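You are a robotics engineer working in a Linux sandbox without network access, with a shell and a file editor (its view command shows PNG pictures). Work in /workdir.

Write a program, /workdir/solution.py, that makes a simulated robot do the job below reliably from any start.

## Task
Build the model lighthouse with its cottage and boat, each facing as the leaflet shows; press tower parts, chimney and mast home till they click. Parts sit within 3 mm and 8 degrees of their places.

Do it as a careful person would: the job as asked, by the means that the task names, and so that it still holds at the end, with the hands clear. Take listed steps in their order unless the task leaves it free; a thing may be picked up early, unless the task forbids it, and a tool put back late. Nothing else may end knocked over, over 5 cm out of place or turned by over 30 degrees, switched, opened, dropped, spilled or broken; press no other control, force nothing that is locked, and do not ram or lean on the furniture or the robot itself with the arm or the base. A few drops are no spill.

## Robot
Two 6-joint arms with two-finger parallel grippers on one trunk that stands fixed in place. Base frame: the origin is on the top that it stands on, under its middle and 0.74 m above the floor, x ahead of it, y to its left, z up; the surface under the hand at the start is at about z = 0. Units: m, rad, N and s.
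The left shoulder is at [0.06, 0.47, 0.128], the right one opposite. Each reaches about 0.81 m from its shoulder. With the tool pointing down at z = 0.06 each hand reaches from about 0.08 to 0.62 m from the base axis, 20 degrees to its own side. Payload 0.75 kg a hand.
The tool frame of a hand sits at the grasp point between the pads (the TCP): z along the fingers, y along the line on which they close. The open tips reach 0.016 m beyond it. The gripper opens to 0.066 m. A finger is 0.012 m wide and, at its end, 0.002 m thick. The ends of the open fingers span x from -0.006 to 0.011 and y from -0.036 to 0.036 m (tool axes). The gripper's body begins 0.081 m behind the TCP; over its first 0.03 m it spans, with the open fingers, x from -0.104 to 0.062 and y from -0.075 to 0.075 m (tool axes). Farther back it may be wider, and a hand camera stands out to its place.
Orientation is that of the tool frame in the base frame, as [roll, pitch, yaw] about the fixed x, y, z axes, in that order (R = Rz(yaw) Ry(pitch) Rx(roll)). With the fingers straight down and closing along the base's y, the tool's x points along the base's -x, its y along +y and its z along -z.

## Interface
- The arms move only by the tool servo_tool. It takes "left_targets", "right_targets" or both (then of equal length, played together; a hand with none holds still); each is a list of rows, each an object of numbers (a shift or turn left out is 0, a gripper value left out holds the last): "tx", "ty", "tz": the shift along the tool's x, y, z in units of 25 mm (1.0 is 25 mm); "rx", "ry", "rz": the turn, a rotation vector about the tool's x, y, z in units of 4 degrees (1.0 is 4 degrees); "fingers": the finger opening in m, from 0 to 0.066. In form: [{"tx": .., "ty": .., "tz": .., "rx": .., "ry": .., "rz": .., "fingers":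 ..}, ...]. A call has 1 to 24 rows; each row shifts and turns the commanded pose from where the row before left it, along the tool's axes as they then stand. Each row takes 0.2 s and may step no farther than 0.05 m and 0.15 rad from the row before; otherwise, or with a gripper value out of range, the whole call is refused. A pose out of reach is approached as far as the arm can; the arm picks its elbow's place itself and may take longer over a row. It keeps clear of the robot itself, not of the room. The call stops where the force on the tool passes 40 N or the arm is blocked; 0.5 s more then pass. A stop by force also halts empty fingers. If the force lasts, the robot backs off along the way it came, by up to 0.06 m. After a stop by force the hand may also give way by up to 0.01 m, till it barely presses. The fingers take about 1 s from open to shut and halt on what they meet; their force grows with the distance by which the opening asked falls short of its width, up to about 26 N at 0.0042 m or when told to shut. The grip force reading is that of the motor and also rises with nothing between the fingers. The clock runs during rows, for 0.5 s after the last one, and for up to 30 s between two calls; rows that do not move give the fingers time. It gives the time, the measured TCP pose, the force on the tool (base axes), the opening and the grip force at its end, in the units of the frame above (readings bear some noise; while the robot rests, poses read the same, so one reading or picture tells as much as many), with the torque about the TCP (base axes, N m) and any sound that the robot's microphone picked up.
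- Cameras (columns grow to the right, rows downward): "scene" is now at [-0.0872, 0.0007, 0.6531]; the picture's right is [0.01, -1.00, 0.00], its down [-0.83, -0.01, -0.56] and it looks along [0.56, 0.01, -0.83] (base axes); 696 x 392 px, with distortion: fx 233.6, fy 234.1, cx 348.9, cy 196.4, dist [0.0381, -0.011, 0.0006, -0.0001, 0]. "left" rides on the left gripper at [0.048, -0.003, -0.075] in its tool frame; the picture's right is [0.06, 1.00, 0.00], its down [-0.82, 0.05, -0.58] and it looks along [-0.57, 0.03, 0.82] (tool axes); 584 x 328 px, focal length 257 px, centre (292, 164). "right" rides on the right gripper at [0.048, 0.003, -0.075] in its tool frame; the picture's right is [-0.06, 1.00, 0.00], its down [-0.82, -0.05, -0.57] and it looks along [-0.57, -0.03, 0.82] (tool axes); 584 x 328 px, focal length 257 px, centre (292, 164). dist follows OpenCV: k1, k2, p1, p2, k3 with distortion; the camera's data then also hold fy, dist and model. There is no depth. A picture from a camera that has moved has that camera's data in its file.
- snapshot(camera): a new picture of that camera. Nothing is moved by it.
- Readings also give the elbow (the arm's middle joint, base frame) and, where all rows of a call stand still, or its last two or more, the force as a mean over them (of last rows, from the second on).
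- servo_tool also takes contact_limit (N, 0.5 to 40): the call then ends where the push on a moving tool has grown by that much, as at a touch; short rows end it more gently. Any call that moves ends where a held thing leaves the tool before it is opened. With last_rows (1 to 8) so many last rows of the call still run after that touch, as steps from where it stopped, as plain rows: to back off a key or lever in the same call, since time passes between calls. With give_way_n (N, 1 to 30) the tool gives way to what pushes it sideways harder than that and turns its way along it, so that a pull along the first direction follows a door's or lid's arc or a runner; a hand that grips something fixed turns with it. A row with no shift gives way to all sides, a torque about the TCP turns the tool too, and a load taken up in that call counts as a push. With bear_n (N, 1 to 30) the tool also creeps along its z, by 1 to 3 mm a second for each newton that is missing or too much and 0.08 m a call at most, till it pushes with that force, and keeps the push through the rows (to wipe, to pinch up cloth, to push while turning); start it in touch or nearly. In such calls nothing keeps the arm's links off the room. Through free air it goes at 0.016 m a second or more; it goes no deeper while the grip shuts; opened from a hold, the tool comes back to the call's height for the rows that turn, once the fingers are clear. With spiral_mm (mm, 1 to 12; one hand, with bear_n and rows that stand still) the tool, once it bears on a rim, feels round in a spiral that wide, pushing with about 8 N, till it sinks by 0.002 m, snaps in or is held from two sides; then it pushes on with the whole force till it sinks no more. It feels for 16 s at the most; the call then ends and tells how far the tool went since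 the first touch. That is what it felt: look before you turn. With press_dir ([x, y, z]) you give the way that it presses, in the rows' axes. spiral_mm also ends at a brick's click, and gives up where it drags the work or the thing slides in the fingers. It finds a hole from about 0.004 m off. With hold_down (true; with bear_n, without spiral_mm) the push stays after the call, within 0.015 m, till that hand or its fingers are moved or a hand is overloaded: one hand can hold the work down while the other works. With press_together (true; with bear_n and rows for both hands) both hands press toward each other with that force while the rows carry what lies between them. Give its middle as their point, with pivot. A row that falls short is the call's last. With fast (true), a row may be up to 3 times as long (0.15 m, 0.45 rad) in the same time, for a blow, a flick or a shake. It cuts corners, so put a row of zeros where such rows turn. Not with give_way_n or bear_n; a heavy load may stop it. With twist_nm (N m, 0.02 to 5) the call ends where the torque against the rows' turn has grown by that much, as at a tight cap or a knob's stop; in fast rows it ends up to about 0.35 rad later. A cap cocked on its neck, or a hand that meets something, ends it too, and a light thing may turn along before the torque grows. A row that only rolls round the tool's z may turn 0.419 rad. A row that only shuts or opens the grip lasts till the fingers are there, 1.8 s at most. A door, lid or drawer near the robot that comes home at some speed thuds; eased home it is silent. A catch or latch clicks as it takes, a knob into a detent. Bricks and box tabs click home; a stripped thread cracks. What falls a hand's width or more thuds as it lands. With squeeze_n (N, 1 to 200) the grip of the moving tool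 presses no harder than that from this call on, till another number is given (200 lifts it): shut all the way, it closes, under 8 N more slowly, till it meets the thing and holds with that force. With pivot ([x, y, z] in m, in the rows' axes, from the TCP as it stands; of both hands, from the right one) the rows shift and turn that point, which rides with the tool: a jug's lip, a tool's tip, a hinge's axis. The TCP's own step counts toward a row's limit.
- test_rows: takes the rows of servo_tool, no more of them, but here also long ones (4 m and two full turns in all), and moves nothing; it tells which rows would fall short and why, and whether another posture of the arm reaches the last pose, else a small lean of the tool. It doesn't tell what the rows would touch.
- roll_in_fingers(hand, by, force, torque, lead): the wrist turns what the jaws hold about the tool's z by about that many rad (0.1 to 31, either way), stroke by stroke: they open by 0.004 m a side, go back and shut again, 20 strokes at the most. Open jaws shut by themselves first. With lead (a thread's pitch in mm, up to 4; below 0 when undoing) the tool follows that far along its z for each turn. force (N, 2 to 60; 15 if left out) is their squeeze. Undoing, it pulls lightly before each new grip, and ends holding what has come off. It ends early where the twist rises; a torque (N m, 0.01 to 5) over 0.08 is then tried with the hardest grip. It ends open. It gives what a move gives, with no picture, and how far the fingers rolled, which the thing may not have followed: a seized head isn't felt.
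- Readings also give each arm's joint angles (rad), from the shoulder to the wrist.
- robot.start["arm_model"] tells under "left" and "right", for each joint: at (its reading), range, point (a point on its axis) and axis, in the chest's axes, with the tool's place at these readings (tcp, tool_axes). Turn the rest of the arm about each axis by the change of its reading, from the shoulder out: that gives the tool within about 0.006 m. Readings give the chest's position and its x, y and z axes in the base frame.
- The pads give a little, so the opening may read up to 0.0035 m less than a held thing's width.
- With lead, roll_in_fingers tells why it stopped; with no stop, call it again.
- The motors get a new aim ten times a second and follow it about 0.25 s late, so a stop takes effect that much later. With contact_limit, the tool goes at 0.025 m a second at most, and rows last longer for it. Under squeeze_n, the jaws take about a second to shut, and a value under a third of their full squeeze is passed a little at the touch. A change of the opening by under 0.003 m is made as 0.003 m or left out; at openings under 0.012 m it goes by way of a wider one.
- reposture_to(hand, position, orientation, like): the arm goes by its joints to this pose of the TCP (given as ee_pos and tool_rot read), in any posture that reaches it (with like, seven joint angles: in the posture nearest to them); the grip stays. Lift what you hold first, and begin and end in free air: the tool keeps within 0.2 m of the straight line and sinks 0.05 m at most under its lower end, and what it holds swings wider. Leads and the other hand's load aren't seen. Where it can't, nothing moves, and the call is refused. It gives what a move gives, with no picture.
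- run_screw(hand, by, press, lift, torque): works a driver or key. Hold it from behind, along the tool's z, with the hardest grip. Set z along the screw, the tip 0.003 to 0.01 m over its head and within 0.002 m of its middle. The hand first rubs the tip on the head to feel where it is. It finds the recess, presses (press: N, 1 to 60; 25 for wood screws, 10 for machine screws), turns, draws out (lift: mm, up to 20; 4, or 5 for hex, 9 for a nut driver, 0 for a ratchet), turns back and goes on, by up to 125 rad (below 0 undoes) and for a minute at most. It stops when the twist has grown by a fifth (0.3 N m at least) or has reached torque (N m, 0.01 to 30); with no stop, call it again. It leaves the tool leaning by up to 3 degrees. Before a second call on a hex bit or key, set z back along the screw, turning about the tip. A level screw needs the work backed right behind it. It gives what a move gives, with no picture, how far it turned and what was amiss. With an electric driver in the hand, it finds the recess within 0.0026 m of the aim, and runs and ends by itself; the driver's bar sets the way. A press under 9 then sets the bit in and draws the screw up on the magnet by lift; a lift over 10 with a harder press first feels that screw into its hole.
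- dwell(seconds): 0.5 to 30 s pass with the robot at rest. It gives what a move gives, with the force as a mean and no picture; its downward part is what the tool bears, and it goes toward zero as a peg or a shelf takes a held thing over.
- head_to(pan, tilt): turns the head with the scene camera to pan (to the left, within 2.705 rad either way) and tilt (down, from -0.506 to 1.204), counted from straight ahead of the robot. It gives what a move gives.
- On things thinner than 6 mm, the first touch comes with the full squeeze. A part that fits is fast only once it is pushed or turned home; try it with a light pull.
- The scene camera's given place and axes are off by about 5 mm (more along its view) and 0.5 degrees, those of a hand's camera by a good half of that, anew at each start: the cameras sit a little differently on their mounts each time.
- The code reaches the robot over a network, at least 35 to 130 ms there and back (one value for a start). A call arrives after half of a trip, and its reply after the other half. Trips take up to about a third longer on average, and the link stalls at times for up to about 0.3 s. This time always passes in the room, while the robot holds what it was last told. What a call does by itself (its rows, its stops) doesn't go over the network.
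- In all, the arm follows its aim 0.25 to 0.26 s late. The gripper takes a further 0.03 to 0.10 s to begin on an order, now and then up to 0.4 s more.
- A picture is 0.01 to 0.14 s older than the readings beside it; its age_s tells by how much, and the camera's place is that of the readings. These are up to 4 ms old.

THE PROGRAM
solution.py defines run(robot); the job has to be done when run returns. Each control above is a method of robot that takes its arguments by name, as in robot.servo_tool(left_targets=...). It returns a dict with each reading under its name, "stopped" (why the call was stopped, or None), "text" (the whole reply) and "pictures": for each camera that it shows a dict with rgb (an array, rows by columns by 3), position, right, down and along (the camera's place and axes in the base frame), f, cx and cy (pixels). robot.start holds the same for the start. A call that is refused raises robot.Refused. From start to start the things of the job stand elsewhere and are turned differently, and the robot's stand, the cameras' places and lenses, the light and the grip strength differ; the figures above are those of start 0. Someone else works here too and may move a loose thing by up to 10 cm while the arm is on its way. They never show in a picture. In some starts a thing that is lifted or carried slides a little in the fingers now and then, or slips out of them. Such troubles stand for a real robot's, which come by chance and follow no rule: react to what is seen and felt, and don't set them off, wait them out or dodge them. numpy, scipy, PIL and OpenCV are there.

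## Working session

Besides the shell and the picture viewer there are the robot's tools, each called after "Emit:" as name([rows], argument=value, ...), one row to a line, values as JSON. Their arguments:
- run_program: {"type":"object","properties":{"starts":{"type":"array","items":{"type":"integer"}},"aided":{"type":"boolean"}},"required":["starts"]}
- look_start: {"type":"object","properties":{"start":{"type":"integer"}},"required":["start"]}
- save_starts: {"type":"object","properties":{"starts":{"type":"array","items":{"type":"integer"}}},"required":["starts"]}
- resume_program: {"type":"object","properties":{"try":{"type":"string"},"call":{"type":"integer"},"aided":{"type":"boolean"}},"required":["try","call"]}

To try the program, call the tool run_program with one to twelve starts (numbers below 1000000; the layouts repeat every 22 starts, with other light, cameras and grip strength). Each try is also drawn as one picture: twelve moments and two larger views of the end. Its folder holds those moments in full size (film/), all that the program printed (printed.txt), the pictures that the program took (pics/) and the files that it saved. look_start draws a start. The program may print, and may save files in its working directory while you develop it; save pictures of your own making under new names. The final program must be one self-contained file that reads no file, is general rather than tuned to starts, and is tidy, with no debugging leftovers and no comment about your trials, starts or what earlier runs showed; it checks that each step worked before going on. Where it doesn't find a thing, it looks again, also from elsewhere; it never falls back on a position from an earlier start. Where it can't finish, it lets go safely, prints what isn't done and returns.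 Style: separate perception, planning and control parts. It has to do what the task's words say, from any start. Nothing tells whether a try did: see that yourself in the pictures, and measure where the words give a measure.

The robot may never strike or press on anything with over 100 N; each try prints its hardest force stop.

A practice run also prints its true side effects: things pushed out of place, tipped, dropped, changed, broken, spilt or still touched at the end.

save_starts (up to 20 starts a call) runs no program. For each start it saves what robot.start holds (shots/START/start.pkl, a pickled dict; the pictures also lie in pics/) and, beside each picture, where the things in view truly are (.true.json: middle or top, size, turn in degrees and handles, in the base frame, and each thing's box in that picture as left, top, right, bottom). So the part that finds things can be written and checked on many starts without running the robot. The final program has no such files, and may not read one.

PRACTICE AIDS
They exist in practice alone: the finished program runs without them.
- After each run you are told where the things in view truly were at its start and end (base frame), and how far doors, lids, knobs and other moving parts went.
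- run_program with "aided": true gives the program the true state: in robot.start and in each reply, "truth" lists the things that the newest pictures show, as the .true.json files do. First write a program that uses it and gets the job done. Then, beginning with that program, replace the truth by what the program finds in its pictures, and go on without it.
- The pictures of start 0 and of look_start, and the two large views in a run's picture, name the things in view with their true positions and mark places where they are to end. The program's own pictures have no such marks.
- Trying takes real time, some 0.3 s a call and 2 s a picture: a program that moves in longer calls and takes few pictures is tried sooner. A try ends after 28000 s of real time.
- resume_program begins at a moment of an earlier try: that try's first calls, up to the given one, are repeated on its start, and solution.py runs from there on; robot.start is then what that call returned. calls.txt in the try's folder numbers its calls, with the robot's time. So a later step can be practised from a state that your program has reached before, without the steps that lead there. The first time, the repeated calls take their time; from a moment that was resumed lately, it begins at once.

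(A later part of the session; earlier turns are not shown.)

```bash
cd /workdir && cat src/85_hands.py
```

```text
# ======================================================================================
# Control: picking, fitting and pressing
# ======================================================================================

SLIPS = ((3 * MM, 7 * DEG), (7 * MM, 18 * DEG))    # so far a piece may have slid and turned in the fingers
CLOSING = np.array([5, 0.5, -4]) * MM              # the fingers pause so far from a piece's width, to meet it gently
EMPTY = 0.0015    # fingers that shut to this opening hold nothing
TOUCH = 9         # the greatest force for trying a piece on its peg
TWISTS = np.array([0, 3, -3, 0]) * DEG    # for the tries with a piece whose turn is hard to see
ALOFT = 0.12      # from this height on, a small push from the side undoes the joints of the tower


def untried(misses):
    """Where a peg most likely is, from where it is thought to be, after it has been missed.

    Each miss is a place and the direction, if any, in which the piece tipped there: away from the peg.
    """
    places = np.mgrid[-4:4.1:0.25, -4:4.1:0.25].reshape(2, -1).T * MM
    chances = np.exp(-0.5 * (norm(places) / (1.5 * MM)) ** 2)
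    for place, tipped in misses:
        chances *= 1 - 0.7 * np.exp(-(norm(places - place) / (1.3 * MM)) ** 2)
        chances *= 1 - 0.6 * np.tanh((places - place) @ tipped / MM + 0.5)
    return places[chances.argmax()]


class Handler:
    """Carries out one move."""

    HARDEST = 30      # under more force the pads slide
    HOVER = 3 * MM    # from this height the fingers take their last look

    def __init__(self, scout, move):
        self.scout, self.world, self.move = scout, scout.world, move
        self.arm, self.thing = scout.arms[move.side], move.thing
        self.width = None     # the opening when the piece was gripped
        self.close = False    # the fingers are down among the things

    def holding(self):
        return self.thing.parent is self.arm.tool

    def opening(self):
        return self.world.openings[self.arm.side]

    def joints(self, tool, shift=0):
        joints = self.arm.tool.joints_for(shifted(tool, shift))
        if not np.isfinite(joints).all():
            raise Trouble(f"the {self.arm.side} arm can't reach so far")
        return joints

    def glide(self, tool, start, end, steps):
        """Creeps along a line of shifts from a pose that may change as more becomes known."""
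        self.close = True
        for shift in np.linspace(start, end, steps + 1)[1:]:
            self.arm.creep(self.joints(tool(), shift))

    def draw_back(self, fitting):
        arm = self.arm
        start = arm.tool.at(arm.aim)
        over, clear = approach(self.thing.kind, start, fitting)
        if np.isfinite([arm.tool.joints_for(shifted(start, shift)) for shift in (over, clear)]).all():
            self.glide(lambda: start, 0 * over, over, 4)
            arm.follow([self.joints(start, clear)], 0.012)
        else:
            arm.follow([arm.aim - (0, 0.08, 0, 0, 0, 0)], 0.008)
        self.close = False

    def check_around(self, shot):
        """Makes sure that the loose things in a shot are still where they were."""
        for thing in self.scout.audit(shot):
            raise Trouble(f"the {thing.name} isn't where it was")

    def watch_resting(self):
        thing = self.thing
        self.check_around(self.scout.look(self.arm, self.scout.landmarks(thing.middle(), thing) + [thing],
                                          {thing: resting_doubt(thing.kind, thing.placed(), 4 * MM, 8 * DEG)}))

    def pivot(self):
        """The point between the fingertips about which the piece can turn."""
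        return np.r_[apply(self.thing.placed(), self.move.hold.contact)[:2], apply(self.arm.tool.placed(), PAD)[2]]

    def slip_doubt(self, shift, angle):
        """The covariance of the piece if it has slid, mostly up or down, and turned between the fingertips."""
        across = self.arm.tool.placed()[:3, 1]
        ahead = unit(np.cross(across, UP))
        carry = lever(self.thing.placed()[:3, 3] - self.pivot()) @ np.kron(np.eye(2), np.c_[ahead, across, np.cross(ahead, across)])
        return carry @ spread(shift * np.array([0.4, 0.1, 1]), angle * np.array([0.25, 1, 0.25])) @ carry.T

    def look_at_held(self, others=(), shifted_by=()):
        """Looks at how the fingers have the piece, searching more widely if it fits badly, and at other things."""
        world, thing = self.world, self.thing
        world.loosen(thing, spread(0.15 * MM, 0.25 * DEG))
        shot = self.scout.look(self.arm, [thing, *others], {thing: self.slip_doubt(*SLIPS[0]), **dict(shifted_by)})
        if shot.qualities.get(thing.name, 1) < GOOD_FIT:
            world.sight(shot, thing, self.slip_doubt(*SLIPS[1]))
        if shot.qualities.get(thing.name, 1) < SURE_FIT:
            reconsider_held(world, shot, thing, self.pivot())
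        return shot

    def watch_held(self, others=(), shifted_by=()):
        """Makes sure by feel and by sight that the fingers still have the piece."""
        thing = self.thing
        if abs(self.opening() - self.width) > 2.5 * MM:
            raise Trouble(f"the fingers no longer hold the {thing.name} properly")
        shot = self.look_at_held(others, shifted_by)
        self.check_around(shot)
        if shot.qualities.get(thing.name, 1) < thing.faintest:
            raise Trouble(f"the {thing.name} doesn't show where the fingers should have it")

    def grasp_pose(self):
        return self.thing.placed() @ self.move.hold.tool

    def grasp(self):
        arm, thing = self.scout.call(self.move.side), self.thing
        thing.pose = self.move.source if thing.parent is None else inverse(thing.parent.placed()) @ self.move.source
        over, clear = approach(thing.kind, self.grasp_pose(), False)
        arm.grip(opening_for(self.move.hold.width))
        arm.travel(self.joints(self.grasp_pose(), clear))
        for start, end, steps in ((clear, (clear + over) / 2, 2), ((clear + over) / 2, over, 3), (over, self.HOVER * UP, 4)):
            self.watch_resting()
            self.glide(self.grasp_pose, start, end, steps)
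        self.watch_resting()
        self.close_in()

    def close_in(self):
        """Brings the open fingers the last bit to the piece, and shuts them."""
        arm, thing, hold = self.arm, self.thing, self.move.hold
        for enough in np.array([1.2, 1.4, 1.8, 2.2, 2.8, 3.5, 5.5]) * MM:
            arm.creep(self.joints(self.grasp_pose()))
            if norm(arm.error()) < enough:
                break
        else:
            raise Trouble(f"the fingers don't get down to the {thing.name}")
        arm.grip(*(opening for opening in hold.width + CLOSING if opening > 0.004), 0)
        self.width, thing.examined = self.opening(), False
        if self.width < EMPTY and thing.parent is None:
            self.scout.mirages[thing.kind].append(thing.middle())
            thing.lost = True
        if not max(hold.width - 0.004 if hold.exact else 0.005, EMPTY) < self.width < hold.width + 0.003:
            raise Trouble(f"the fingers don't get hold of the {thing.name}")
        self.take_hold()

    def lift(self):
        self.draw_back(self.thing.kind.rise > self.thing.kind.depth)
        self.watch_held()

    def take_hold(self):
        """Enters that the piece has been drawn between the pads and now rides with the tool."""
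        world, thing, tool, hold = self.world, self.thing, self.arm.tool, self.move.hold
        centre, across, pose = tool.placed()[:3, 3], tool.placed()[:3, 1], thing.placed()
        noise = spread(0.5 * MM, (1.5 if hold.exact else 15) * DEG)
        noise[:3, :3] += np.outer(across, across) * (2 * MM) ** 2
        world.belief.attach(thing, tool, noise)
        if hold.exact:
            row = np.r_[across, np.cross(pose[:3, :3] @ hold.contact, across)]
            middle = shifted(pose, across * ((centre - apply(pose, hold.contact)) @ across))
            world.belief.measure(thing, tool, middle, np.outer(row, row) / (0.3 * MM) ** 2)

    def let_go(self, fitting):
        """Opens the fingers, leaving the piece in its seat or on the ground."""
        arm, thing = self.arm, self.thing
        if fitting:
            self.world.reseat(thing, 0, spread(0.8 * MM, 1.5 * DEG))
        else:
            self.world.belief.attach(thing, None, spread(0.5 * MM, DEG))
        thing.suspect = fitting
        arm.grip(opening_for(self.move.hold.width, fitting))

    def back_off(self):
        """Gets clear after trouble. A piece that is no longer between the fingers is lost."""
        arm, thing = self.arm, self.thing
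        arm.relax()
        if self.holding() and (thing.home or self.world.clicked(thing) or self.world.on_peg(thing)):
            self.let_go(True)
        elif self.holding():
            arm.grip(0)
            if self.opening() < EMPTY:
                self.world.belief.attach(thing, None, spread(MM, DEG))
                thing.lost, thing.suspect = True, self.move.final and norm(self.world.misfit(thing)[:2]) < 0.03
        elif self.close:
            arm.grip(max(opening_for(self.move.hold.width), self.opening()))
        if self.close:
            self.draw_back(True)

    def lower(self, stroke, point, aim, done, most=TOUCH):
        """Lowers a point of the piece onto an aim, and on till done or till it stands firmly on something."""
        force = 0
        for _ in range(20):
            before = point()
            if done() or force > most:
                break
            if before[2] > aim[2] + 0.7 * MM and force <= 3:
                stroke.steer(0.5 * np.r_[aim[:2] - stroke.landing(before, aim[2]), 0])
            stroke.push(force, max(force - 3, 0))
            force = force + 3 if point()[2] > before[2] - 0.7 * MM else max(force - 3, 0)

    def set_down(self):
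        """Puts the piece on the table or a tray."""
        arm, thing, target, hold = self.arm, self.thing, self.move.target, self.move.hold

        def tool():
            pose = target @ (inverse(thing.pose) if hold.exact else hold.tool)
            lowest = apply(pose @ thing.pose, thing.kind.mesh.hull)[:, 2].min()
            return shifted(pose, UP * (self.world.floor(target[None, :3, 3])[0] - lowest))

        over, clear = approach(thing.kind, tool(), False)
        arm.travel(self.joints(tool(), clear))
        self.look_at_held(self.scout.landmarks(target[:3, 3], thing))
        self.glide(tool, clear, over, 4)
        self.glide(tool, over, 6 * MM * UP, 3)

        def point():
            return (arm.tool.placed() - tool())[:3, 3]

        self.lower(Stroke(arm), point, np.zeros(3), lambda: point()[2] < -8 * MM)
        arm.relax()
        self.let_go(False)
        self.draw_back(False)

    def surroundings(self):
        """The island, what the piece goes onto and the other fitted pieces around."""
        below = [self.world.things[kind.name] for kind in stack(self.thing.kind)[-2::-1]]
        return [self.world.things["island"], *below[:3], *[other for other in self.world.near(self.thing.middle(), 0.1) if other.home][:3]]

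    def watch_fit(self):
        island = self.world.things["island"]
        self.watch_held(self.surroundings(), {island: resting_doubt(island.kind, island.placed(), 3 * MM, 1.5 * DEG)})

    def miss(self):
        return self.world.misfit(self.thing)[:3]

    def fit(self):
        """Takes the piece over its peg and tries it on, looking again after a few tries. A low piece is pressed in the same grip."""
        thing, world, kind, misses, twist = self.thing, self.world, self.thing.kind, [], 0
        seat = inverse(world.seat(kind)) @ self.move.target

        def tool():
            return world.seat(kind) @ frame(rotation=turn(2, twist)) @ seat @ inverse(thing.pose)

        over, clear = approach(kind, tool(), True)
        hover = UP * (kind.depth + 6) * MM
        self.arm.travel(self.joints(tool(), clear))
        self.watch_fit()
        self.glide(tool, clear, over, 4)
        for twist in TWISTS * kind.lathed:
            self.watch_fit()
            self.glide(tool, over, hover, int(norm(over - hover) / (4 * MM)) + 1)
            self.watch_fit()
            if self.try_on(misses):
                return self.leave() if self.move.hold.early or world.seat(kind)[2, 3] > ALOFT else self.push_home()
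            self.arm.relax()
            if not level_from_above(tool()[2, :3], CARRYING_LEAN + 10 * DEG, ASKEW):
                break
            self.glide(tool, hover, over, 2)
        raise Trouble(f"the {thing.name} doesn't go onto its peg")

    def try_on(self, misses):
        """Lowers the piece a few times, each time where its peg most likely is. Tells whether it has gone on."""
        world, thing, stroke, depth = self.world, self.thing, Stroke(self.arm), self.thing.kind.depth * MM

        def entered():
            return world.clicked(thing) or self.miss()[2] < depth - 3.3 * MM

        def astray():
            return abs(self.miss()[2] - depth) < MM and norm(self.miss()[:2] - untried(misses)) > 1.8 * MM

        for _ in range(3):
            self.lower(stroke, self.miss, np.r_[untried(misses), depth], lambda: entered() or astray())
            if world.clicked(thing):
                return True
            place = self.miss()[:2]
            self.watch_held()
            tilt = world.misfit(thing)[3:] * (1, 1, 0)
            if entered() and norm(tilt) < 8 * DEG:
                return True
            misses.append((place, unit(np.cross(tilt, UP))[:2] * (norm(tilt) > 4 * DEG)))
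            stroke.steer(0.7 * np.r_[untried(misses) - self.miss()[:2], 0] * (not entered()))
            for effort in (1, 1, 2, 2, 3):
                if self.miss()[2] < depth + 2 * MM:
                    stroke.lift(effort)
            if norm(tilt) > 4 * DEG:
                break
        return False

    def leave(self):
        self.let_go(True)
        self.draw_back(True)

    def push_home(self):
        self.press()
        self.arm.relax()
        self.leave()

    def press(self):
        """Pushes straight down, harder step by step till something clicks or slides. Gives the stroke."""
        world, stroke, start, clicks = self.world, Stroke(self.arm), self.miss(), self.world.clicks
        stroke.stay, last = self.arm.tool.joints + LAG_RESTING, start
        with suppress(Trouble):
            for force in range(3, (self.HARDEST if self.thing.kind.clicks else TOUCH) + 1, 3):
                for _ in range(4):
                    if world.clicked(self.thing) or world.clicks > clicks or self.arm.force() > 37:
                        return stroke
                    stroke.push(force, force + 1, (-1) ** force * (self.thing.kind.wobbly and force > 9))
                    now = self.miss()
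                    sunk, aside, last = last[2] - now[2], (now - start) * (1, 1, 0), now
                    if now[2] < -4.5 * MM or (force > 15 and now[2] < -1.5 * MM and sunk > 1.2 * MM):
                        return stroke
                    stroke.steer(-sunk * UP - 0.7 * unit(aside) * max(norm(aside) - 0.3 * MM, 0))
                    if norm(aside) < 1.2 * MM and sunk < 1.5 * MM:
                        break
        return stroke


class Presser(Handler):
    """Presses a piece that is on its peg home with the fingertips, which leave it free to find its way."""

    HARDEST, HOVER = 42, 10 * MM

    def close_in(self):
        self.arm.grip(self.move.hold.width)

    def miss(self):
        """How far the fingertips are beside the top of the piece, and how far over the height that it has when it is home."""
        contact = self.move.hold.contact
        top = np.r_[apply(self.thing.placed(), contact)[:2], apply(self.world.own_seat(self.thing), contact)[2]]
        return apply(self.arm.tool.placed() @ inverse(self.move.hold.tool), contact) - top

    def push_home(self):
        self.lower(Stroke(self.arm), self.miss, (self.world.misfit(self.thing)[2] + 2.5 * MM) * UP,
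                   lambda: self.world.clicked(self.thing) or self.miss()[2] < -4.5 * MM, 3)
        self.press().lift(2)
        self.leave()
```

```bash
cd /workdir && cat src/70_arm.py && sed -n 1,329p src/64_holds.py
```

```text
# ======================================================================================
# Control: one arm
# ======================================================================================

ROW_SHIFT, ROW_TURN = 0.025, 4 * DEG
LAG_RISING = np.array([3, -8, 0, 8, 7, 8]) * 0.001    # by so much the command leads a joint whose angle grows
LAG_FALLING = np.array([-3, -31, -12, -8, -7, -8]) * 0.001
LAG_RESTING = (LAG_RISING + LAG_FALLING) / 2
SHOULDER_SLACK = (-0.024, -0.009)    # a shoulder whose command leads it by anything between these stays put
SHOULDER_BLOCKED = 0.012             # one that lags by more than this bears on something


class Arm:
    """Moves one soft arm, keeping track of the pose that it has been told to take."""

    def __init__(self, robot, world, side):
        self.robot, self.world, self.side, self.tool = robot, world, side, world.tools[side]
        self.command = reading(robot.start, side)
        self.aim = self.tool.joints    # where the joints are meant to be
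        self.reply = robot.start

    def digest(self, reply):
        for side in SIDES:
            self.world.tools[side].note(joints_in(reply, side))
            self.world.openings[side] = reply[side + "_opening"]
        self.reply = self.world.hear(reply)
        if reply["stopped"]:
            self.command, self.aim = reading(reply, self.side), self.tool.joints
            raise Trouble(reply["stopped"])

    def send(self, commands, openings=()):
        """Plays commanded joint angles, and any openings of the fingers, as rows."""
        if self.reply.get("stopped"):
            self.sync(self.tool.joints + LAG_RESTING)
        poses = [self.command]
        for pose in forward(self.side, np.array(commands)):
            last, step = poses[-1], difference(pose, poses[-1])
            count = int(max(norm(step[:3]) / 0.048, norm(step[3:]) / 0.145)) + 1
            poses += [nudge(last, step * share) for share in np.arange(1, count + 1) / count]
        for first in range(0, len(poses) - 1, 24):
            batch = poses[first:first + 25]
            steps = [difference(inverse(last) @ pose, np.eye(4)) / np.repeat([ROW_SHIFT, ROW_TURN], 3) for last, pose in zip(batch, batch[1:])]
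            rows = [dict(zip(("tx", "ty", "tz", "rx", "ry", "rz"), step.tolist())) for step in steps]
            for row, opening in zip(rows, openings):
                row["fingers"] = float(np.clip(opening, 0, WIDE_OPEN))
            reply = self.robot.servo_tool(**{self.side + "_targets": rows})
            self.command = batch[-1]
            self.digest(reply)
            if norm(difference(self.command, reading(reply, self.side)) / np.repeat([0.06, 0.4], 3)) > 1:
                self.command, self.aim = reading(reply, self.side), self.tool.joints
                self.sync(self.aim + LAG_RESTING)
                raise Trouble(f"the {self.side} arm is held back")

    def sync(self, command):
        """Sets the command outright by the robot's own joint move, as rows only ever add to it."""
        pose = forward(self.side, command)
        try:
            reply = self.robot.reposture_to(hand=self.side, position=pose[:3, 3].tolist(), like=np.insert(command, 2, 0).tolist(),
                                            orientation=Rotation.from_matrix(pose[:3, :3]).as_euler("xyz").tolist())
        except self.robot.Refused:
            return
        self.command = pose
        self.digest(reply)

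    def commanded(self):
        joints = backward(self.side, self.command)
        return joints if np.abs(joints - self.tool.joints).max() < 0.6 else self.tool.joints

    def sweep(self, start, end, pace, eased=False):
        """Commands along the straight line between two sets of joint angles, at most a pace apart."""
        if not np.isfinite(end).all():
            raise Trouble(f"the {self.side} arm can't reach so far")
        count = 1
        while True:
            shares = np.linspace(0, 1, count + 1)
            line = start + (end - start) * (shares - eased * np.sin(2 * np.pi * shares) / 9)[:, None]
            poses = forward(self.side, line)
            steps = np.array([difference(after, before) for before, after in zip(poses, poses[1:])])
            excess = max(norm(steps[:, :3]).max() / pace, norm(steps[:, 3:]).max() / min(6 * pace, 0.14))
            if excess <= 1:
                return list(line[1:])
            count = max(count + 1, int(count * excess))

    def follow(self, path, pace=0.04):
        """Moves through sets of joint angles, leading each joint by what its friction will hold back."""
        commands, start = [self.commanded()], self.tool.joints
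        for end in path:
            lag = np.where(np.abs(end - start) < 0.002, commands[-1] - start, np.where(end > start, LAG_RISING, LAG_FALLING))
            commands += self.sweep(commands[-1], start + lag, 0.03)
            commands += self.sweep(start + lag, end + lag, pace, eased=True)
            start = end
        self.aim = start
        self.send(commands[1:])

    def travel(self, goal):
        """Goes to these joint angles round whatever is in the way."""
        if not np.isfinite(goal).all():
            raise Trouble(f"the {self.side} arm can't reach so far")
        self.follow(plan_path(self.world, self.side, goal))
        self.sync(self.commanded())

    def creep(self, aim):
        """A short step that also makes up for most of the error left by the last."""
        command = self.commanded() + aim - self.aim + 0.6 * (self.aim - self.tool.joints)
        way = aim[1] - self.tool.joints[1]
        if abs(way) > 0.003:
            command[1] = max(command[1], aim[1] + SHOULDER_SLACK[1]) if way > 0 else min(command[1], aim[1] + SHOULDER_SLACK[0])
        self.aim = aim
        self.command_to(command)
        if command[1] - self.tool.joints[1] > SHOULDER_BLOCKED:
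            raise Trouble(f"something is in the way of the {self.side} hand")

    def command_to(self, command):
        self.send(self.sweep(self.commanded(), command, 0.005))

    def relax(self):
        """Stops pushing, and stays where it is."""
        self.aim = self.tool.joints
        self.command_to(self.aim + LAG_RESTING)

    def force(self):
        return norm(np.array(self.reply[self.side + "_contact_force"]))

    def error(self):
        """How far the fingertips are from where they are meant to be."""
        return apply(self.tool.placed(), PAD / 2) - apply(self.tool.at(self.aim), PAD / 2)

    def grip(self, *openings):
        self.send([self.commanded()] * (len(openings) + 1), openings)

    def shoot(self):
        return self.world.take(self.world.hear(self.robot.snapshot(camera=self.side))["pictures"][self.side], self.side)


class Stroke:
    """Lowers and lifts the tool by the shoulder, whose lag tells the force, while the waist and the wrist steer it sideways."""

    STEERING = [0, 1, 3, 4]
    BREAKAWAY = 0.006    # beyond the lag at which the shoulder comes to rest
    SWAY = np.array([0, 0, 0, 0, 0.010, 0])    # enough to rock a small piece under the fingertips

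    def __init__(self, arm):
        self.arm, self.stay = arm, arm.commanded()

    def matrix(self):
        return jacobian(self.arm.side, self.arm.tool.joints)[:3]

    def landing(self, point, height):
        """Where the shoulder takes a point of the tool when it lowers it to a height."""
        way = self.matrix()[:, 1]
        return (point + way * (height - point[2]) / way[2])[:2]

    def steer(self, shift):
        self.stay[self.STEERING] += np.linalg.pinv(self.matrix()[:, self.STEERING]) @ shift

    def send(self, lag, brace=0):
        command = self.stay + brace
        command[1] = self.arm.tool.joints[1] + lag
        self.arm.aim = self.arm.tool.joints
        self.arm.command_to(command)

    def push(self, force, borne, sway=0):
        """Sinks by a little, or pushes with this force. The other joints are braced for the force that is borne."""
        per_newton = yielding(self.arm.side, self.arm.tool.joints, -UP)
        self.send(LAG_RISING[1] + self.BREAKAWAY + force * per_newton[1], borne * per_newton + sway * self.SWAY)

    def lift(self, effort):
        self.send(LAG_FALLING[1] - effort * self.BREAKAWAY)
# ======================================================================================
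# Planning: grasps and regrasps
# ======================================================================================

STIFFNESS = np.array([50, 370, 330, 40, 145, 40])   # of the joints, in N m / rad
PAD = np.array([2.5, 0, 16]) * MM                   # the middle of the fingers' ends in the tool frame
TIP_CORNERS = PAD + np.array([(-6, 0, 0), (6, 0, 0)]) * MM
CARRYING_LEAN, PRESSING_LEAN = 62 * DEG, 92 * DEG   # so far the fingers may lean from straight down
BLIND_LEAN = -25 * DEG                              # at this lean the camera looks along a held piece and misses its tilt
ASKEW = 32 * DEG                                    # so far the fingers may tilt with a piece that stands crooked
REGRASP, GRAZE = 4, 20                              # the costs of one more move, and of nearly touching something


@dataclass(eq=False)
class Hold:
    """A way to grip a piece."""
    tool: np.ndarray        # in the piece's frame
    contact: np.ndarray     # likewise, midway between the pads
    width: float
    exact: bool             # the piece stays as it is when the fingers close
    cost: float
    early: float = 0        # the piece is let go so high over its seat, and slides down its peg by itself


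def level_from_above(upward, lean=CARRYING_LEAN, roll=8 * DEG):
    """Whether a tool points down enough and closes about level; upward is the vertical in the tool's frame."""
    return (upward[..., 2] < -np.cos(lean)) & (np.abs(upward[..., 1]) < np.sin(roll))


def standing(pose):
    return abs(pose[2, 2]) > np.cos(ASKEW)


def hold_at(contact, rotation, bite, resting):
    """The tool's pose with a contact so far behind the fingertips, raised to keep them off the ground in all resting poses."""
    tool = frame(contact - rotation @ (PAD - UP * bite), rotation)
    for rest in resting:
        if level_from_above(rest[2, :3] @ rotation):
            tool = shifted(tool, rest[2, :3] * max(2.2 * MM - apply(rest @ tool, TIP_CORNERS)[:, 2].min(), 0))
    return tool


def edge_hold(azimuth, width, low, early, lean):
    """A hold on an upright edge or peg that runs through the pads from near their lower corners."""
    rotation = leaning(azimuth, lean)
    tool = frame(low - rotation @ (PAD + (TIP_CORNERS[1] - PAD) * np.sin(lean)), rotation)
    tool = shifted(tool, UP * (low[2] - apply(tool, TIP_CORNERS)[:, 2].min()))
    return Hold(tool, low + 5 * MM * UP, width, True, 7 if early else 4, early)


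@lru_cache
def exact_holds(kind):
    resting = [pose for rest in rests(kind) for pose in (spun(kind, rest) if abs(rest[2, 2]) < 0.97 else [rest])]
    holds = [Hold(hold_at(np.array(contact) * MM, rotation, bite * MM, resting), np.array(contact) * MM, width * MM, True, 0)
             for azimuth, width, contact, bite in kind.grips for rotation in leaning(azimuth * DEG, np.arange(-180, 180, 5) * DEG)]
    return holds + [edge_hold(azimuth * DEG, width * MM, np.array(low) * MM, early * MM, lean * DEG)
                    for azimuth, width, low, early in kind.edge_grips for lean in np.arange(-60, 61, 2.5)]


@lru_cache
def top_holds(kind):
    """Ways to press a piece with the lower corners of the fingertips on its top, in line with its axis."""
    width, contact = kind.top[0] * MM, UP * kind.top[1] * MM
    return [Hold(frame(contact - rotation @ TIP_CORNERS[int(lean > 0)], rotation), contact, width, True, 0)
            for azimuth, *_ in kind.grips for lean in np.r_[-60:-9:5, 10:61:5] for rotation in [leaning(azimuth * DEG, lean * DEG)]]


def pinches(kind, pose):
    """Rough holds from all round, in the middle and at the near end, good enough to shift a piece on the ground."""
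    pose, middle = spun(kind, pose)[0], np.array(kind.grips[0][2]) * MM
    rest, hull = shifted(pose, -UP * apply(pose, kind.mesh.hull)[:, 2].min()), kind.mesh.hull - middle
    holds = []
    for azimuth in np.arange(0, 360, 360 if kind.round and abs(pose[2, 2]) > 0.97 else 10) * DEG:
        ahead, across = turn(2, azimuth).T[:2] @ pose[:3, :3]
        width, near = 2 * np.abs(hull @ across).max(), (hull @ ahead).min() + 0.015
        for shift in ([0, near] if near < -0.005 else [0]) if width < WIDE_OPEN - 0.006 else []:
            contact = middle + shift * ahead
            holds += [Hold(hold_at(contact, rotation, 3 * MM, [rest]), contact, width, False, 1.5 - 60 * shift)
                      for rotation in pose[:3, :3].T @ leaning(azimuth, np.array([0, 20, 35, 42, 47, 50, 53, 56]) * DEG)]
    return holds


def opening_for(width, fitting=False):
    return min(width + (np.clip(0.4 * width, 0.005, 0.009) if fitting else 0.016), WIDE_OPEN)


def approach(kind, tool, fitting):
    """The shifts from a tool's pose at a piece to the station just over it, and to the one clear of it."""
    back = -tool[..., :3, 2]
    sideways = back[..., 2:] < np.cos(CARRYING_LEAN + 0.5 * DEG)
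    over = np.where(sideways, 0.03 * back, UP * ((kind.rise + 14) if fitting else 20) * MM)
    return over, over + np.where(sideways | fitting, 0.04 * back, 0.025 * back + 0.03 * UP)


def yielding(side, joints, force):
    """How far the joints give under a force that the fingertips exert."""
    matrix = jacobian(side, joints)
    torque = np.cross(forward(side, joints)[..., :3, :3] @ (PAD / 2), force)
    return ((matrix[..., :3, :] * force[:, None]).sum(-2) + (matrix[..., 3:, :] * torque[..., None]).sum(-2)) / STIFFNESS


def spun(kind, pose):
    """The poses of a piece that differ from this one only by its symmetry, as far as they suit a level grip."""
    if not kind.round:
        return pose @ frame(rotation=turn(2, np.arange(kind.fold) * 2 * np.pi / kind.fold))
    angles = np.arange(0, 360, 10) * DEG if standing(pose) else np.arctan2(pose[2, 1], pose[2, 0]) + np.array([0, np.pi])
    poses = pose @ frame(rotation=turn(2, angles))
    if kind.reversible and pose[2, 2] < np.cos(ASKEW):
        return np.r_[poses, poses @ frame(2 * kind.mesh.middle, turn(1, np.pi))]
    return poses


@dataclass
class Move:
    """One arm takes a piece from where it is and puts it elsewhere."""
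    thing: Thing
    side: str
    hold: Hold
    source: np.ndarray      # the poses of the piece; a round one is turned about its axis to suit the hold
    target: np.ndarray
    final: bool             # the target is its seat


class Station:
    """A place where a piece is picked up or put down, fitted or only pressed, with the cost for each arm and hold."""

    def __init__(self, world, thing, holds, pose, fitting=False, pressing=False):
        self.world, self.thing, self.holds, self.checked = world, thing, holds, False
        self.fitting, self.pressing = fitting, pressing
        self.poses = spun(thing.kind, pose)
        held, exact = np.array([hold.tool for hold in holds]), np.array([hold.exact for hold in holds])
        as_it_lies = (self.poses[:, 2, :3] @ spun(thing.kind, thing.placed())[0, 2, :3] > 0.99) & (not fitting)
        level = level_from_above(self.poses[:, 2, :3] @ held[:, :3, :3], PRESSING_LEAN if pressing else CARRYING_LEAN,
                                 ASKEW if standing(pose) else 8 * DEG)
        self.hold, self.spin = np.nonzero(level & (exact[:, None] | as_it_lies))
        early = fitting * np.array([hold.early for hold in holds])
        self.tools = shifted(self.poses[self.spin] @ held[self.hold], np.outer(early[self.hold], UP))
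        self.shifts = [0 * UP, *approach(thing.kind, self.tools, fitting)]
        self.joints = {side: np.array([world.tools[side].joints_for(shifted(self.tools, shift)) for shift in self.shifts])
                       for side in SIDES}
        self.costs = {side: self.posture_costs(side) + np.array([hold.cost for hold in holds])[self.hold] for side in SIDES}

    def posture_costs(self, side):
        joints = self.joints[side]
        lean = np.arctan2(-self.tools[:, 2, 0], -self.tools[:, 2, 2])
        cost = strain(joints).max(0) + np.where(np.ptp(joints, axis=0).max(1) < 0.9, 0, np.inf)
        if self.pressing:
            cost += (lean / (50 * DEG)) ** 2 + 2 * (lean > CARRYING_LEAN)
        else:
            cost += ((lean - 22 * DEG) / ((30 if self.fitting else 50) * DEG)) ** 2
            cost += 5 * self.fitting * np.exp(-((lean - BLIND_LEAN) / (15 * DEG)) ** 2)
        if (self.fitting or self.pressing) and self.thing.kind.clicks:
            cost += (norm(yielding(side, joints[0], -20 * UP)) / 0.045) ** 2
        return np.where(np.isfinite(cost), cost, np.inf)

    def check(self):
        """Adds the cost of coming close to other things. The balls are a little too large; brushing a thing is the last resort."""
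        room, widths = Room(self.world, without=[self.thing]), np.array([hold.width for hold in self.holds])[self.hold].round(3)
        for side in SIDES:
            for width in np.unique(widths[np.isfinite(self.costs[side])]):
                some = np.flatnonzero(np.isfinite(self.costs[side]) & (widths == width))
                joints = self.joints[side][:, some]
                hand = np.vstack([hand_balls(opening_for(width, self.fitting)), hand_balls(width)[len(HAND_BALLS):]])
                balls = arm_balls(self.world.tools[side], np.r_[joints, (joints[1:] + joints[:-1]) / 2], hand)
                gaps, radii = room.gaps(balls).min(0), balls[0, ..., 3]
                wanted = 3 * MM + 0.35 * radii
                near = shortfall(gaps, wanted, wanted)
                lifted = carried(shifted(self.poses[self.spin[some]], self.shifts[2][some]), piece_balls(self.thing.kind))
                load = FAR if self.pressing else room.gaps(lifted).min(1)
                cost = (near + near ** 2 * radii / (5 * MM)).sum(1) + GRAZE * (gaps.min(1) < 0) + shortfall(load, 0.015, 0.015)
                least = (gaps + 0.12 * radii).min(1)
                self.costs[side][some] += np.where((least > -2 * MM) & (load > 0), cost + 2 * GRAZE * (least < 0), np.inf)
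        self.checked = True

    def table(self):
        """The least cost for each arm and hold."""
        table = np.full((2, len(self.holds)), np.inf)
        for row, side in zip(table, SIDES):
            np.minimum.at(row, self.hold, self.costs[side])
        return table.ravel()

    def pose_for(self, side, hold):
        return self.poses[self.spin[np.where(self.hold == hold, self.costs[side], np.inf).argmin()]]


def free_spots(world, thing, shared=False, count=12):
    """Level places, spread over the reach of either arm or of both, where a piece can be put with room around it."""
    places, radius = ground_grid(0.005 if shared else 0.01), thing.kind.mesh.radius
    reaches = np.sort([norm((places - SHOULDER[side])[:, :2]) for side in SIDES], 0)
    places = places[world.ground.firm(places, radius + 0.04) & (reaches[0] > 0.33) & (places[:, 0] > 0.22)
                    & (np.abs(places[:, 1]) < 0.5) & (reaches[1] < 0.73 if shared else reaches[0] < 0.66)]
    places[:, 2] = world.floor(places)
    room = Room(world, without=[thing])
    ring = np.c_[turn(2, np.arange(12) * 30 * DEG)[:, 0] * (radius + (0.003 if shared else 0.008)), np.full(12, MM)]
    disc = np.vstack([ring * (share, share, 1, 1) for share in (1, 0.7, 0.4, 0.15)])
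    even = room.gaps(carried(frame(places + 0.008 * UP), disc)).min(1) > 0.006
    even &= np.ptp(world.floor((places[:, None] + ring[:, :3]).reshape(-1, 3)).reshape(len(places), -1), axis=1) == 0
    places = places[even & (places[:, 2] < ((ROCK_TOP if shared else TRAY_FLOOR) + 1) * MM)]
    space = room.gaps(carried(frame(places + 0.03 * UP), ring * (1.5, 1.5, 1, 0))).mean(1)
    spots, apart = [], np.full(len(places), 0.15)
    while len(spots) < count and len(places) and apart.max() > 0.015:
        spots.append(places[(apart * space ** 2).argmax()])
        apart = np.minimum(apart, norm(places - spots[-1]))
    return spots


def spare_stations(world, thing, holds, resting, suitable=lambda spot: True):
    spots = free_spots(world, thing) + free_spots(world, thing, True, 16)
    return [Station(world, thing, holds, shifted(pose, spot)) for spot in filter(suitable, spots)
            for rest in resting for pose in orientations(thing.kind, rest, 30)]


def first_move(source, ways, goals, penalties=0):
    """The cost and the first move of the cheapest chain from the source, maybe by way of other stations, to one of the goals."""
    stations = [source, *ways, *goals]
    tables = np.array([station.table() for station in stations]) + penalties
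    while True:
        to_go = np.where(np.arange(len(stations)) > len(ways), 0, np.inf)
        for _ in range(4):
            to_go = np.minimum(to_go, REGRASP + (tables + (tables + to_go[:, None]).min(0)).min(1))
        if np.isinf(to_go[0]):
            return np.inf, None
        holds, chain, onward = [], [0], (tables + to_go[:, None]).min(0)
        while to_go[chain[-1]]:
            holds.append((tables[chain[-1]] + onward).argmin())
            chain.append((tables[:, holds[-1]] + to_go).argmin())
        unchecked = [index for index in chain if not stations[index].checked]
        if not unchecked:
            side, hold = divmod(holds[0], len(source.holds))
            side, target = SIDES[side], stations[chain[1]]
            return to_go[0], Move(source.thing, side, source.holds[hold], source.pose_for(side, hold),
                                  target.pose_for(side, hold), target.fitting)
        for index in unchecked:
            stations[index].check()
            tables[index] = stations[index].table() + penalties


def shunned(holds, failed):
    """Extra costs for the holds that are like those of moves that have failed."""
    axes = np.array([hold.tool[:3, 2] for hold in holds])
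    costs = np.zeros((len(SIDES), len(holds)))
    for move in failed:
        costs[SIDES.index(move.side)] += 1.5 * (axes @ move.hold.tool[:3, 2] > 0.99)
    return costs.ravel()


def stable_rests(kind):
    """The resting poses in which a piece can be left; the beacon stands upright only in its holder."""
    return rests(kind)[1:2] if kind.stand == "holder" else [
        rest for rest in rests(kind) if (np.abs(np.abs(rest[2, :3]).max() - 1) < 0.01 and not (kind.lathed and rest[2, 2] < -0.9))]


def move_to_seat(world, thing, failed):
    """The cost of bringing a piece to its seat, and the next move: straight there, or to another place if no one hold does well.

    A piece whose facing matters but isn't clear is first stood up in the open, so that it can be seen.
    """
    kind, pose, holds = thing.kind, thing.placed(), exact_holds(thing.kind)

    def goals():
        if kind.facings > 1 and not (thing.faced and thing.upright()) and not world.on_peg(thing):
            return spare_stations(world, thing, holds, rests(kind)[:1], lambda spot: norm(spot - thing.middle()) > 0.06)
        return [Station(world, thing, holds, world.seat(kind), True)]

    cost, move = first_move(Station(world, thing, holds, pose), [], goals(), shunned(holds, failed))
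    if cost < 2 * REGRASP + 3 or world.on_peg(thing):
        return cost, move
    holds, resting = holds + pinches(kind, pose), stable_rests(kind)
    ways = spare_stations(world, thing, holds, resting[:1] if thing.upright() else resting)
    return first_move(Station(world, thing, holds, pose), ways, goals(), shunned(holds, failed))


def move_aside(world, thing, places, distance):
    """A move that takes a piece so far away from some places, or None."""
    holds = exact_holds(thing.kind)
    goals = spare_stations(world, thing, holds, [nearest_rest(thing.kind, thing.placed())], lambda spot: norm(spot - places).min() > distance)
    return first_move(Station(world, thing, holds, thing.placed()), [], goals)[1]


def plan_move(world, thing, failed=()):
    """The next move for a piece, or one that takes a loose piece out of its way."""
    (cost, move), ends = move_to_seat(world, thing, failed), np.array([thing.middle(), world.seat(thing.kind)[:3, 3]])
    for other in dict.fromkeys(world.near(ends[0], 0.18) + world.near(ends[1], 0.1)):
        if cost > GRAZE + 2 * REGRASP and other is not thing and other.kind.on and other.parent is None:
            other.lost = True
            helps = move_to_seat(world, thing, failed)[0] + 0.75 * GRAZE < cost
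            other.lost = False
            aside = move_aside(world, other, ends, 0.2) if helps else None
            if aside is not None:
                return aside
    if move is None:
        raise Trouble(f"no arm can bring the {thing.name} to its place")
    return move


def plan_press(world, thing, holds, failed=()):
    """The best of these holds on a piece that is on its peg, or None."""
    station = Station(world, thing, holds, thing.placed(), pressing=True)
    station.check()
    costs = station.table() + shunned(holds, failed)
    if costs.min() > 3 * GRAZE:
        return None
    side, hold = divmod(costs.argmin(), len(holds))
    pose = station.pose_for(SIDES[side], hold)
    return Move(thing, SIDES[side], holds[hold], pose, pose, True)


def plan_onward(world, move, seat, failed=()):
    """The rest of a move, with the piece just as the fingers now have it: to its seat if wanted and possible, else to the ground.

    A piece that has turned too far in the fingers is put down tilted; it turns back as it lands.
    """
    thing, side, kind = move.thing, move.side, move.thing.kind
    hold, best_rest = replace(move.hold, tool=inverse(thing.pose), exact=True), stable_rests(kind)[:1]

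    def on_ground(resting, *tilts):
        turns = Rotation.from_rotvec(np.outer(tilts, hold.tool[:3, 1]), degrees=True)
        return spare_stations(world, thing, [hold], [lying(kind, down) for rest in resting for down in turns.apply(-rest[2, :3])],
                              lambda spot: all(norm(spot - move.target[:3, 3]) > 0.04 for move in failed))

    for way in [None] * seat + [(best_rest, 0), (best_rest, 15, -15), (best_rest, 28, -28), (rests(kind), 0),
                                ([thing.placed()], 0, 30, -30)]:
        stations = [Station(world, thing, [hold], world.seat(kind), True)] if way is None else on_ground(*way)
        for station in stations:
            station.check()
        best = min(stations, key=lambda station: station.costs[side].min(initial=np.inf), default=None)
        if best and np.isfinite(best.costs[side].min(initial=np.inf)):
            return Move(thing, side, hold, move.source, best.pose_for(side, 0), best.fitting)
    raise Trouble(f"there is no place to put the {thing.name} down")
```

```bash
cd /workdir && export OMP_NUM_THREADS=1 OPENBLAS_NUM_THREADS=1; python3 dev/sm.py 056_start185 | cut -c1-200 | tail -32; cat build.py
```

```text
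  1438 inspect chimney   True [0.7 -0.5 1.5 | -0.5 -0.9 -0.1]
  1447 press again chimney  
  1447 chimney L36 top x1 p30 
  1498 inspect chimney   True [1.0 -0.6 1.3 | -0.4 -0.8 0.0] [1.0 -0.6 1.3 | -0.4 -0.8 0.0] owed 1
  1507 press again chimney  
  1507 chimney L35   [T1527 the fingers don't get hold of the chimney]
  1527 back off   [0.7 -0.3 1.0 | -0.0 0.0 -0.0] owed 1
  1534 press again chimney  
  1534 chimney L-35 x0 p30  [-0.0 -0.0 0.0 | 0.0 -0.0 0.0] owed 1
  1591 examine boat   0.49 0.63 m8123 True
  1599 boat L5 > DOWN 5  
  1646 examine boat   0.45 0.45 m5929 True
  1654 boat R37 > 37 x1 p9  boat@1662:.27 boat@1665:.24 boat@1669:.26
  1709 inspect boat   cotta@1718:.39 True [-0.1 -0.7 0.4 | -0.9 -0.1 0.5] [-0.1 -0.7 0.4 | -0.9 -0.1 0.5]
  1718 wheelhouse L20 pinch > DOWN 20  
  1769 examine wheelhouse   0.70 True
  1773 wheelhouse R37   [T1789 something is in the way of the right hand]
  1789 back off  
  1796 examine wheelhouse   0.61 True
  1800 wheelhouse R10 > DOWN 10  
  1854 examine wheelhouse   0.72 True
  1858 wheelhouse R28 > 26 x3 p9  boat@1891:.37
  1921 inspect wheelhouse   True [-0.3 0.2 0.7 | 1.9 -0.4 1.2] [-0.3 0.2 0.7 | 1.9 -0.4 1.2]
  1930 mast L25 > DOWN 25  
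  1980 examine mast   0.68 True
  1984 mast R30 > 31 x3 p27  [T2086 stopped in row 2 (right hand): the force on the tool passed its limit ]
  2094 inspect mast   True [-0.3 -0.2 1.9 | 0.8 0.3 0.0]
  2103 press again mast  
  2103 mast R40 top x1 p12  snap
  2137 review   NOSIT[0.2 -0.1 1.9 | 4.3 -4.4 0.2]
  2148 inspect wheelhouse   True [0.5 -0.1 0.5 | 0.6 -1.6 0.7] [0.5 -0.1 0.5 | 0.6 -1.6 0.7]
  2156 review  
"""python3 build.py [extra.py ...]  -> solution.py (src/*.py + extras)"""
import sys,glob
def source(extra=()):
    parts=[open(f).read().strip('\n') for f in sorted(glob.glob('/workdir/src/*.py'))+list(extra)]
    return '\n\n\n'.join(parts)+'\n'
if __name__=='__main__':
    open('/workdir/solution.py','w').write(source(sys.argv[1:]))
```

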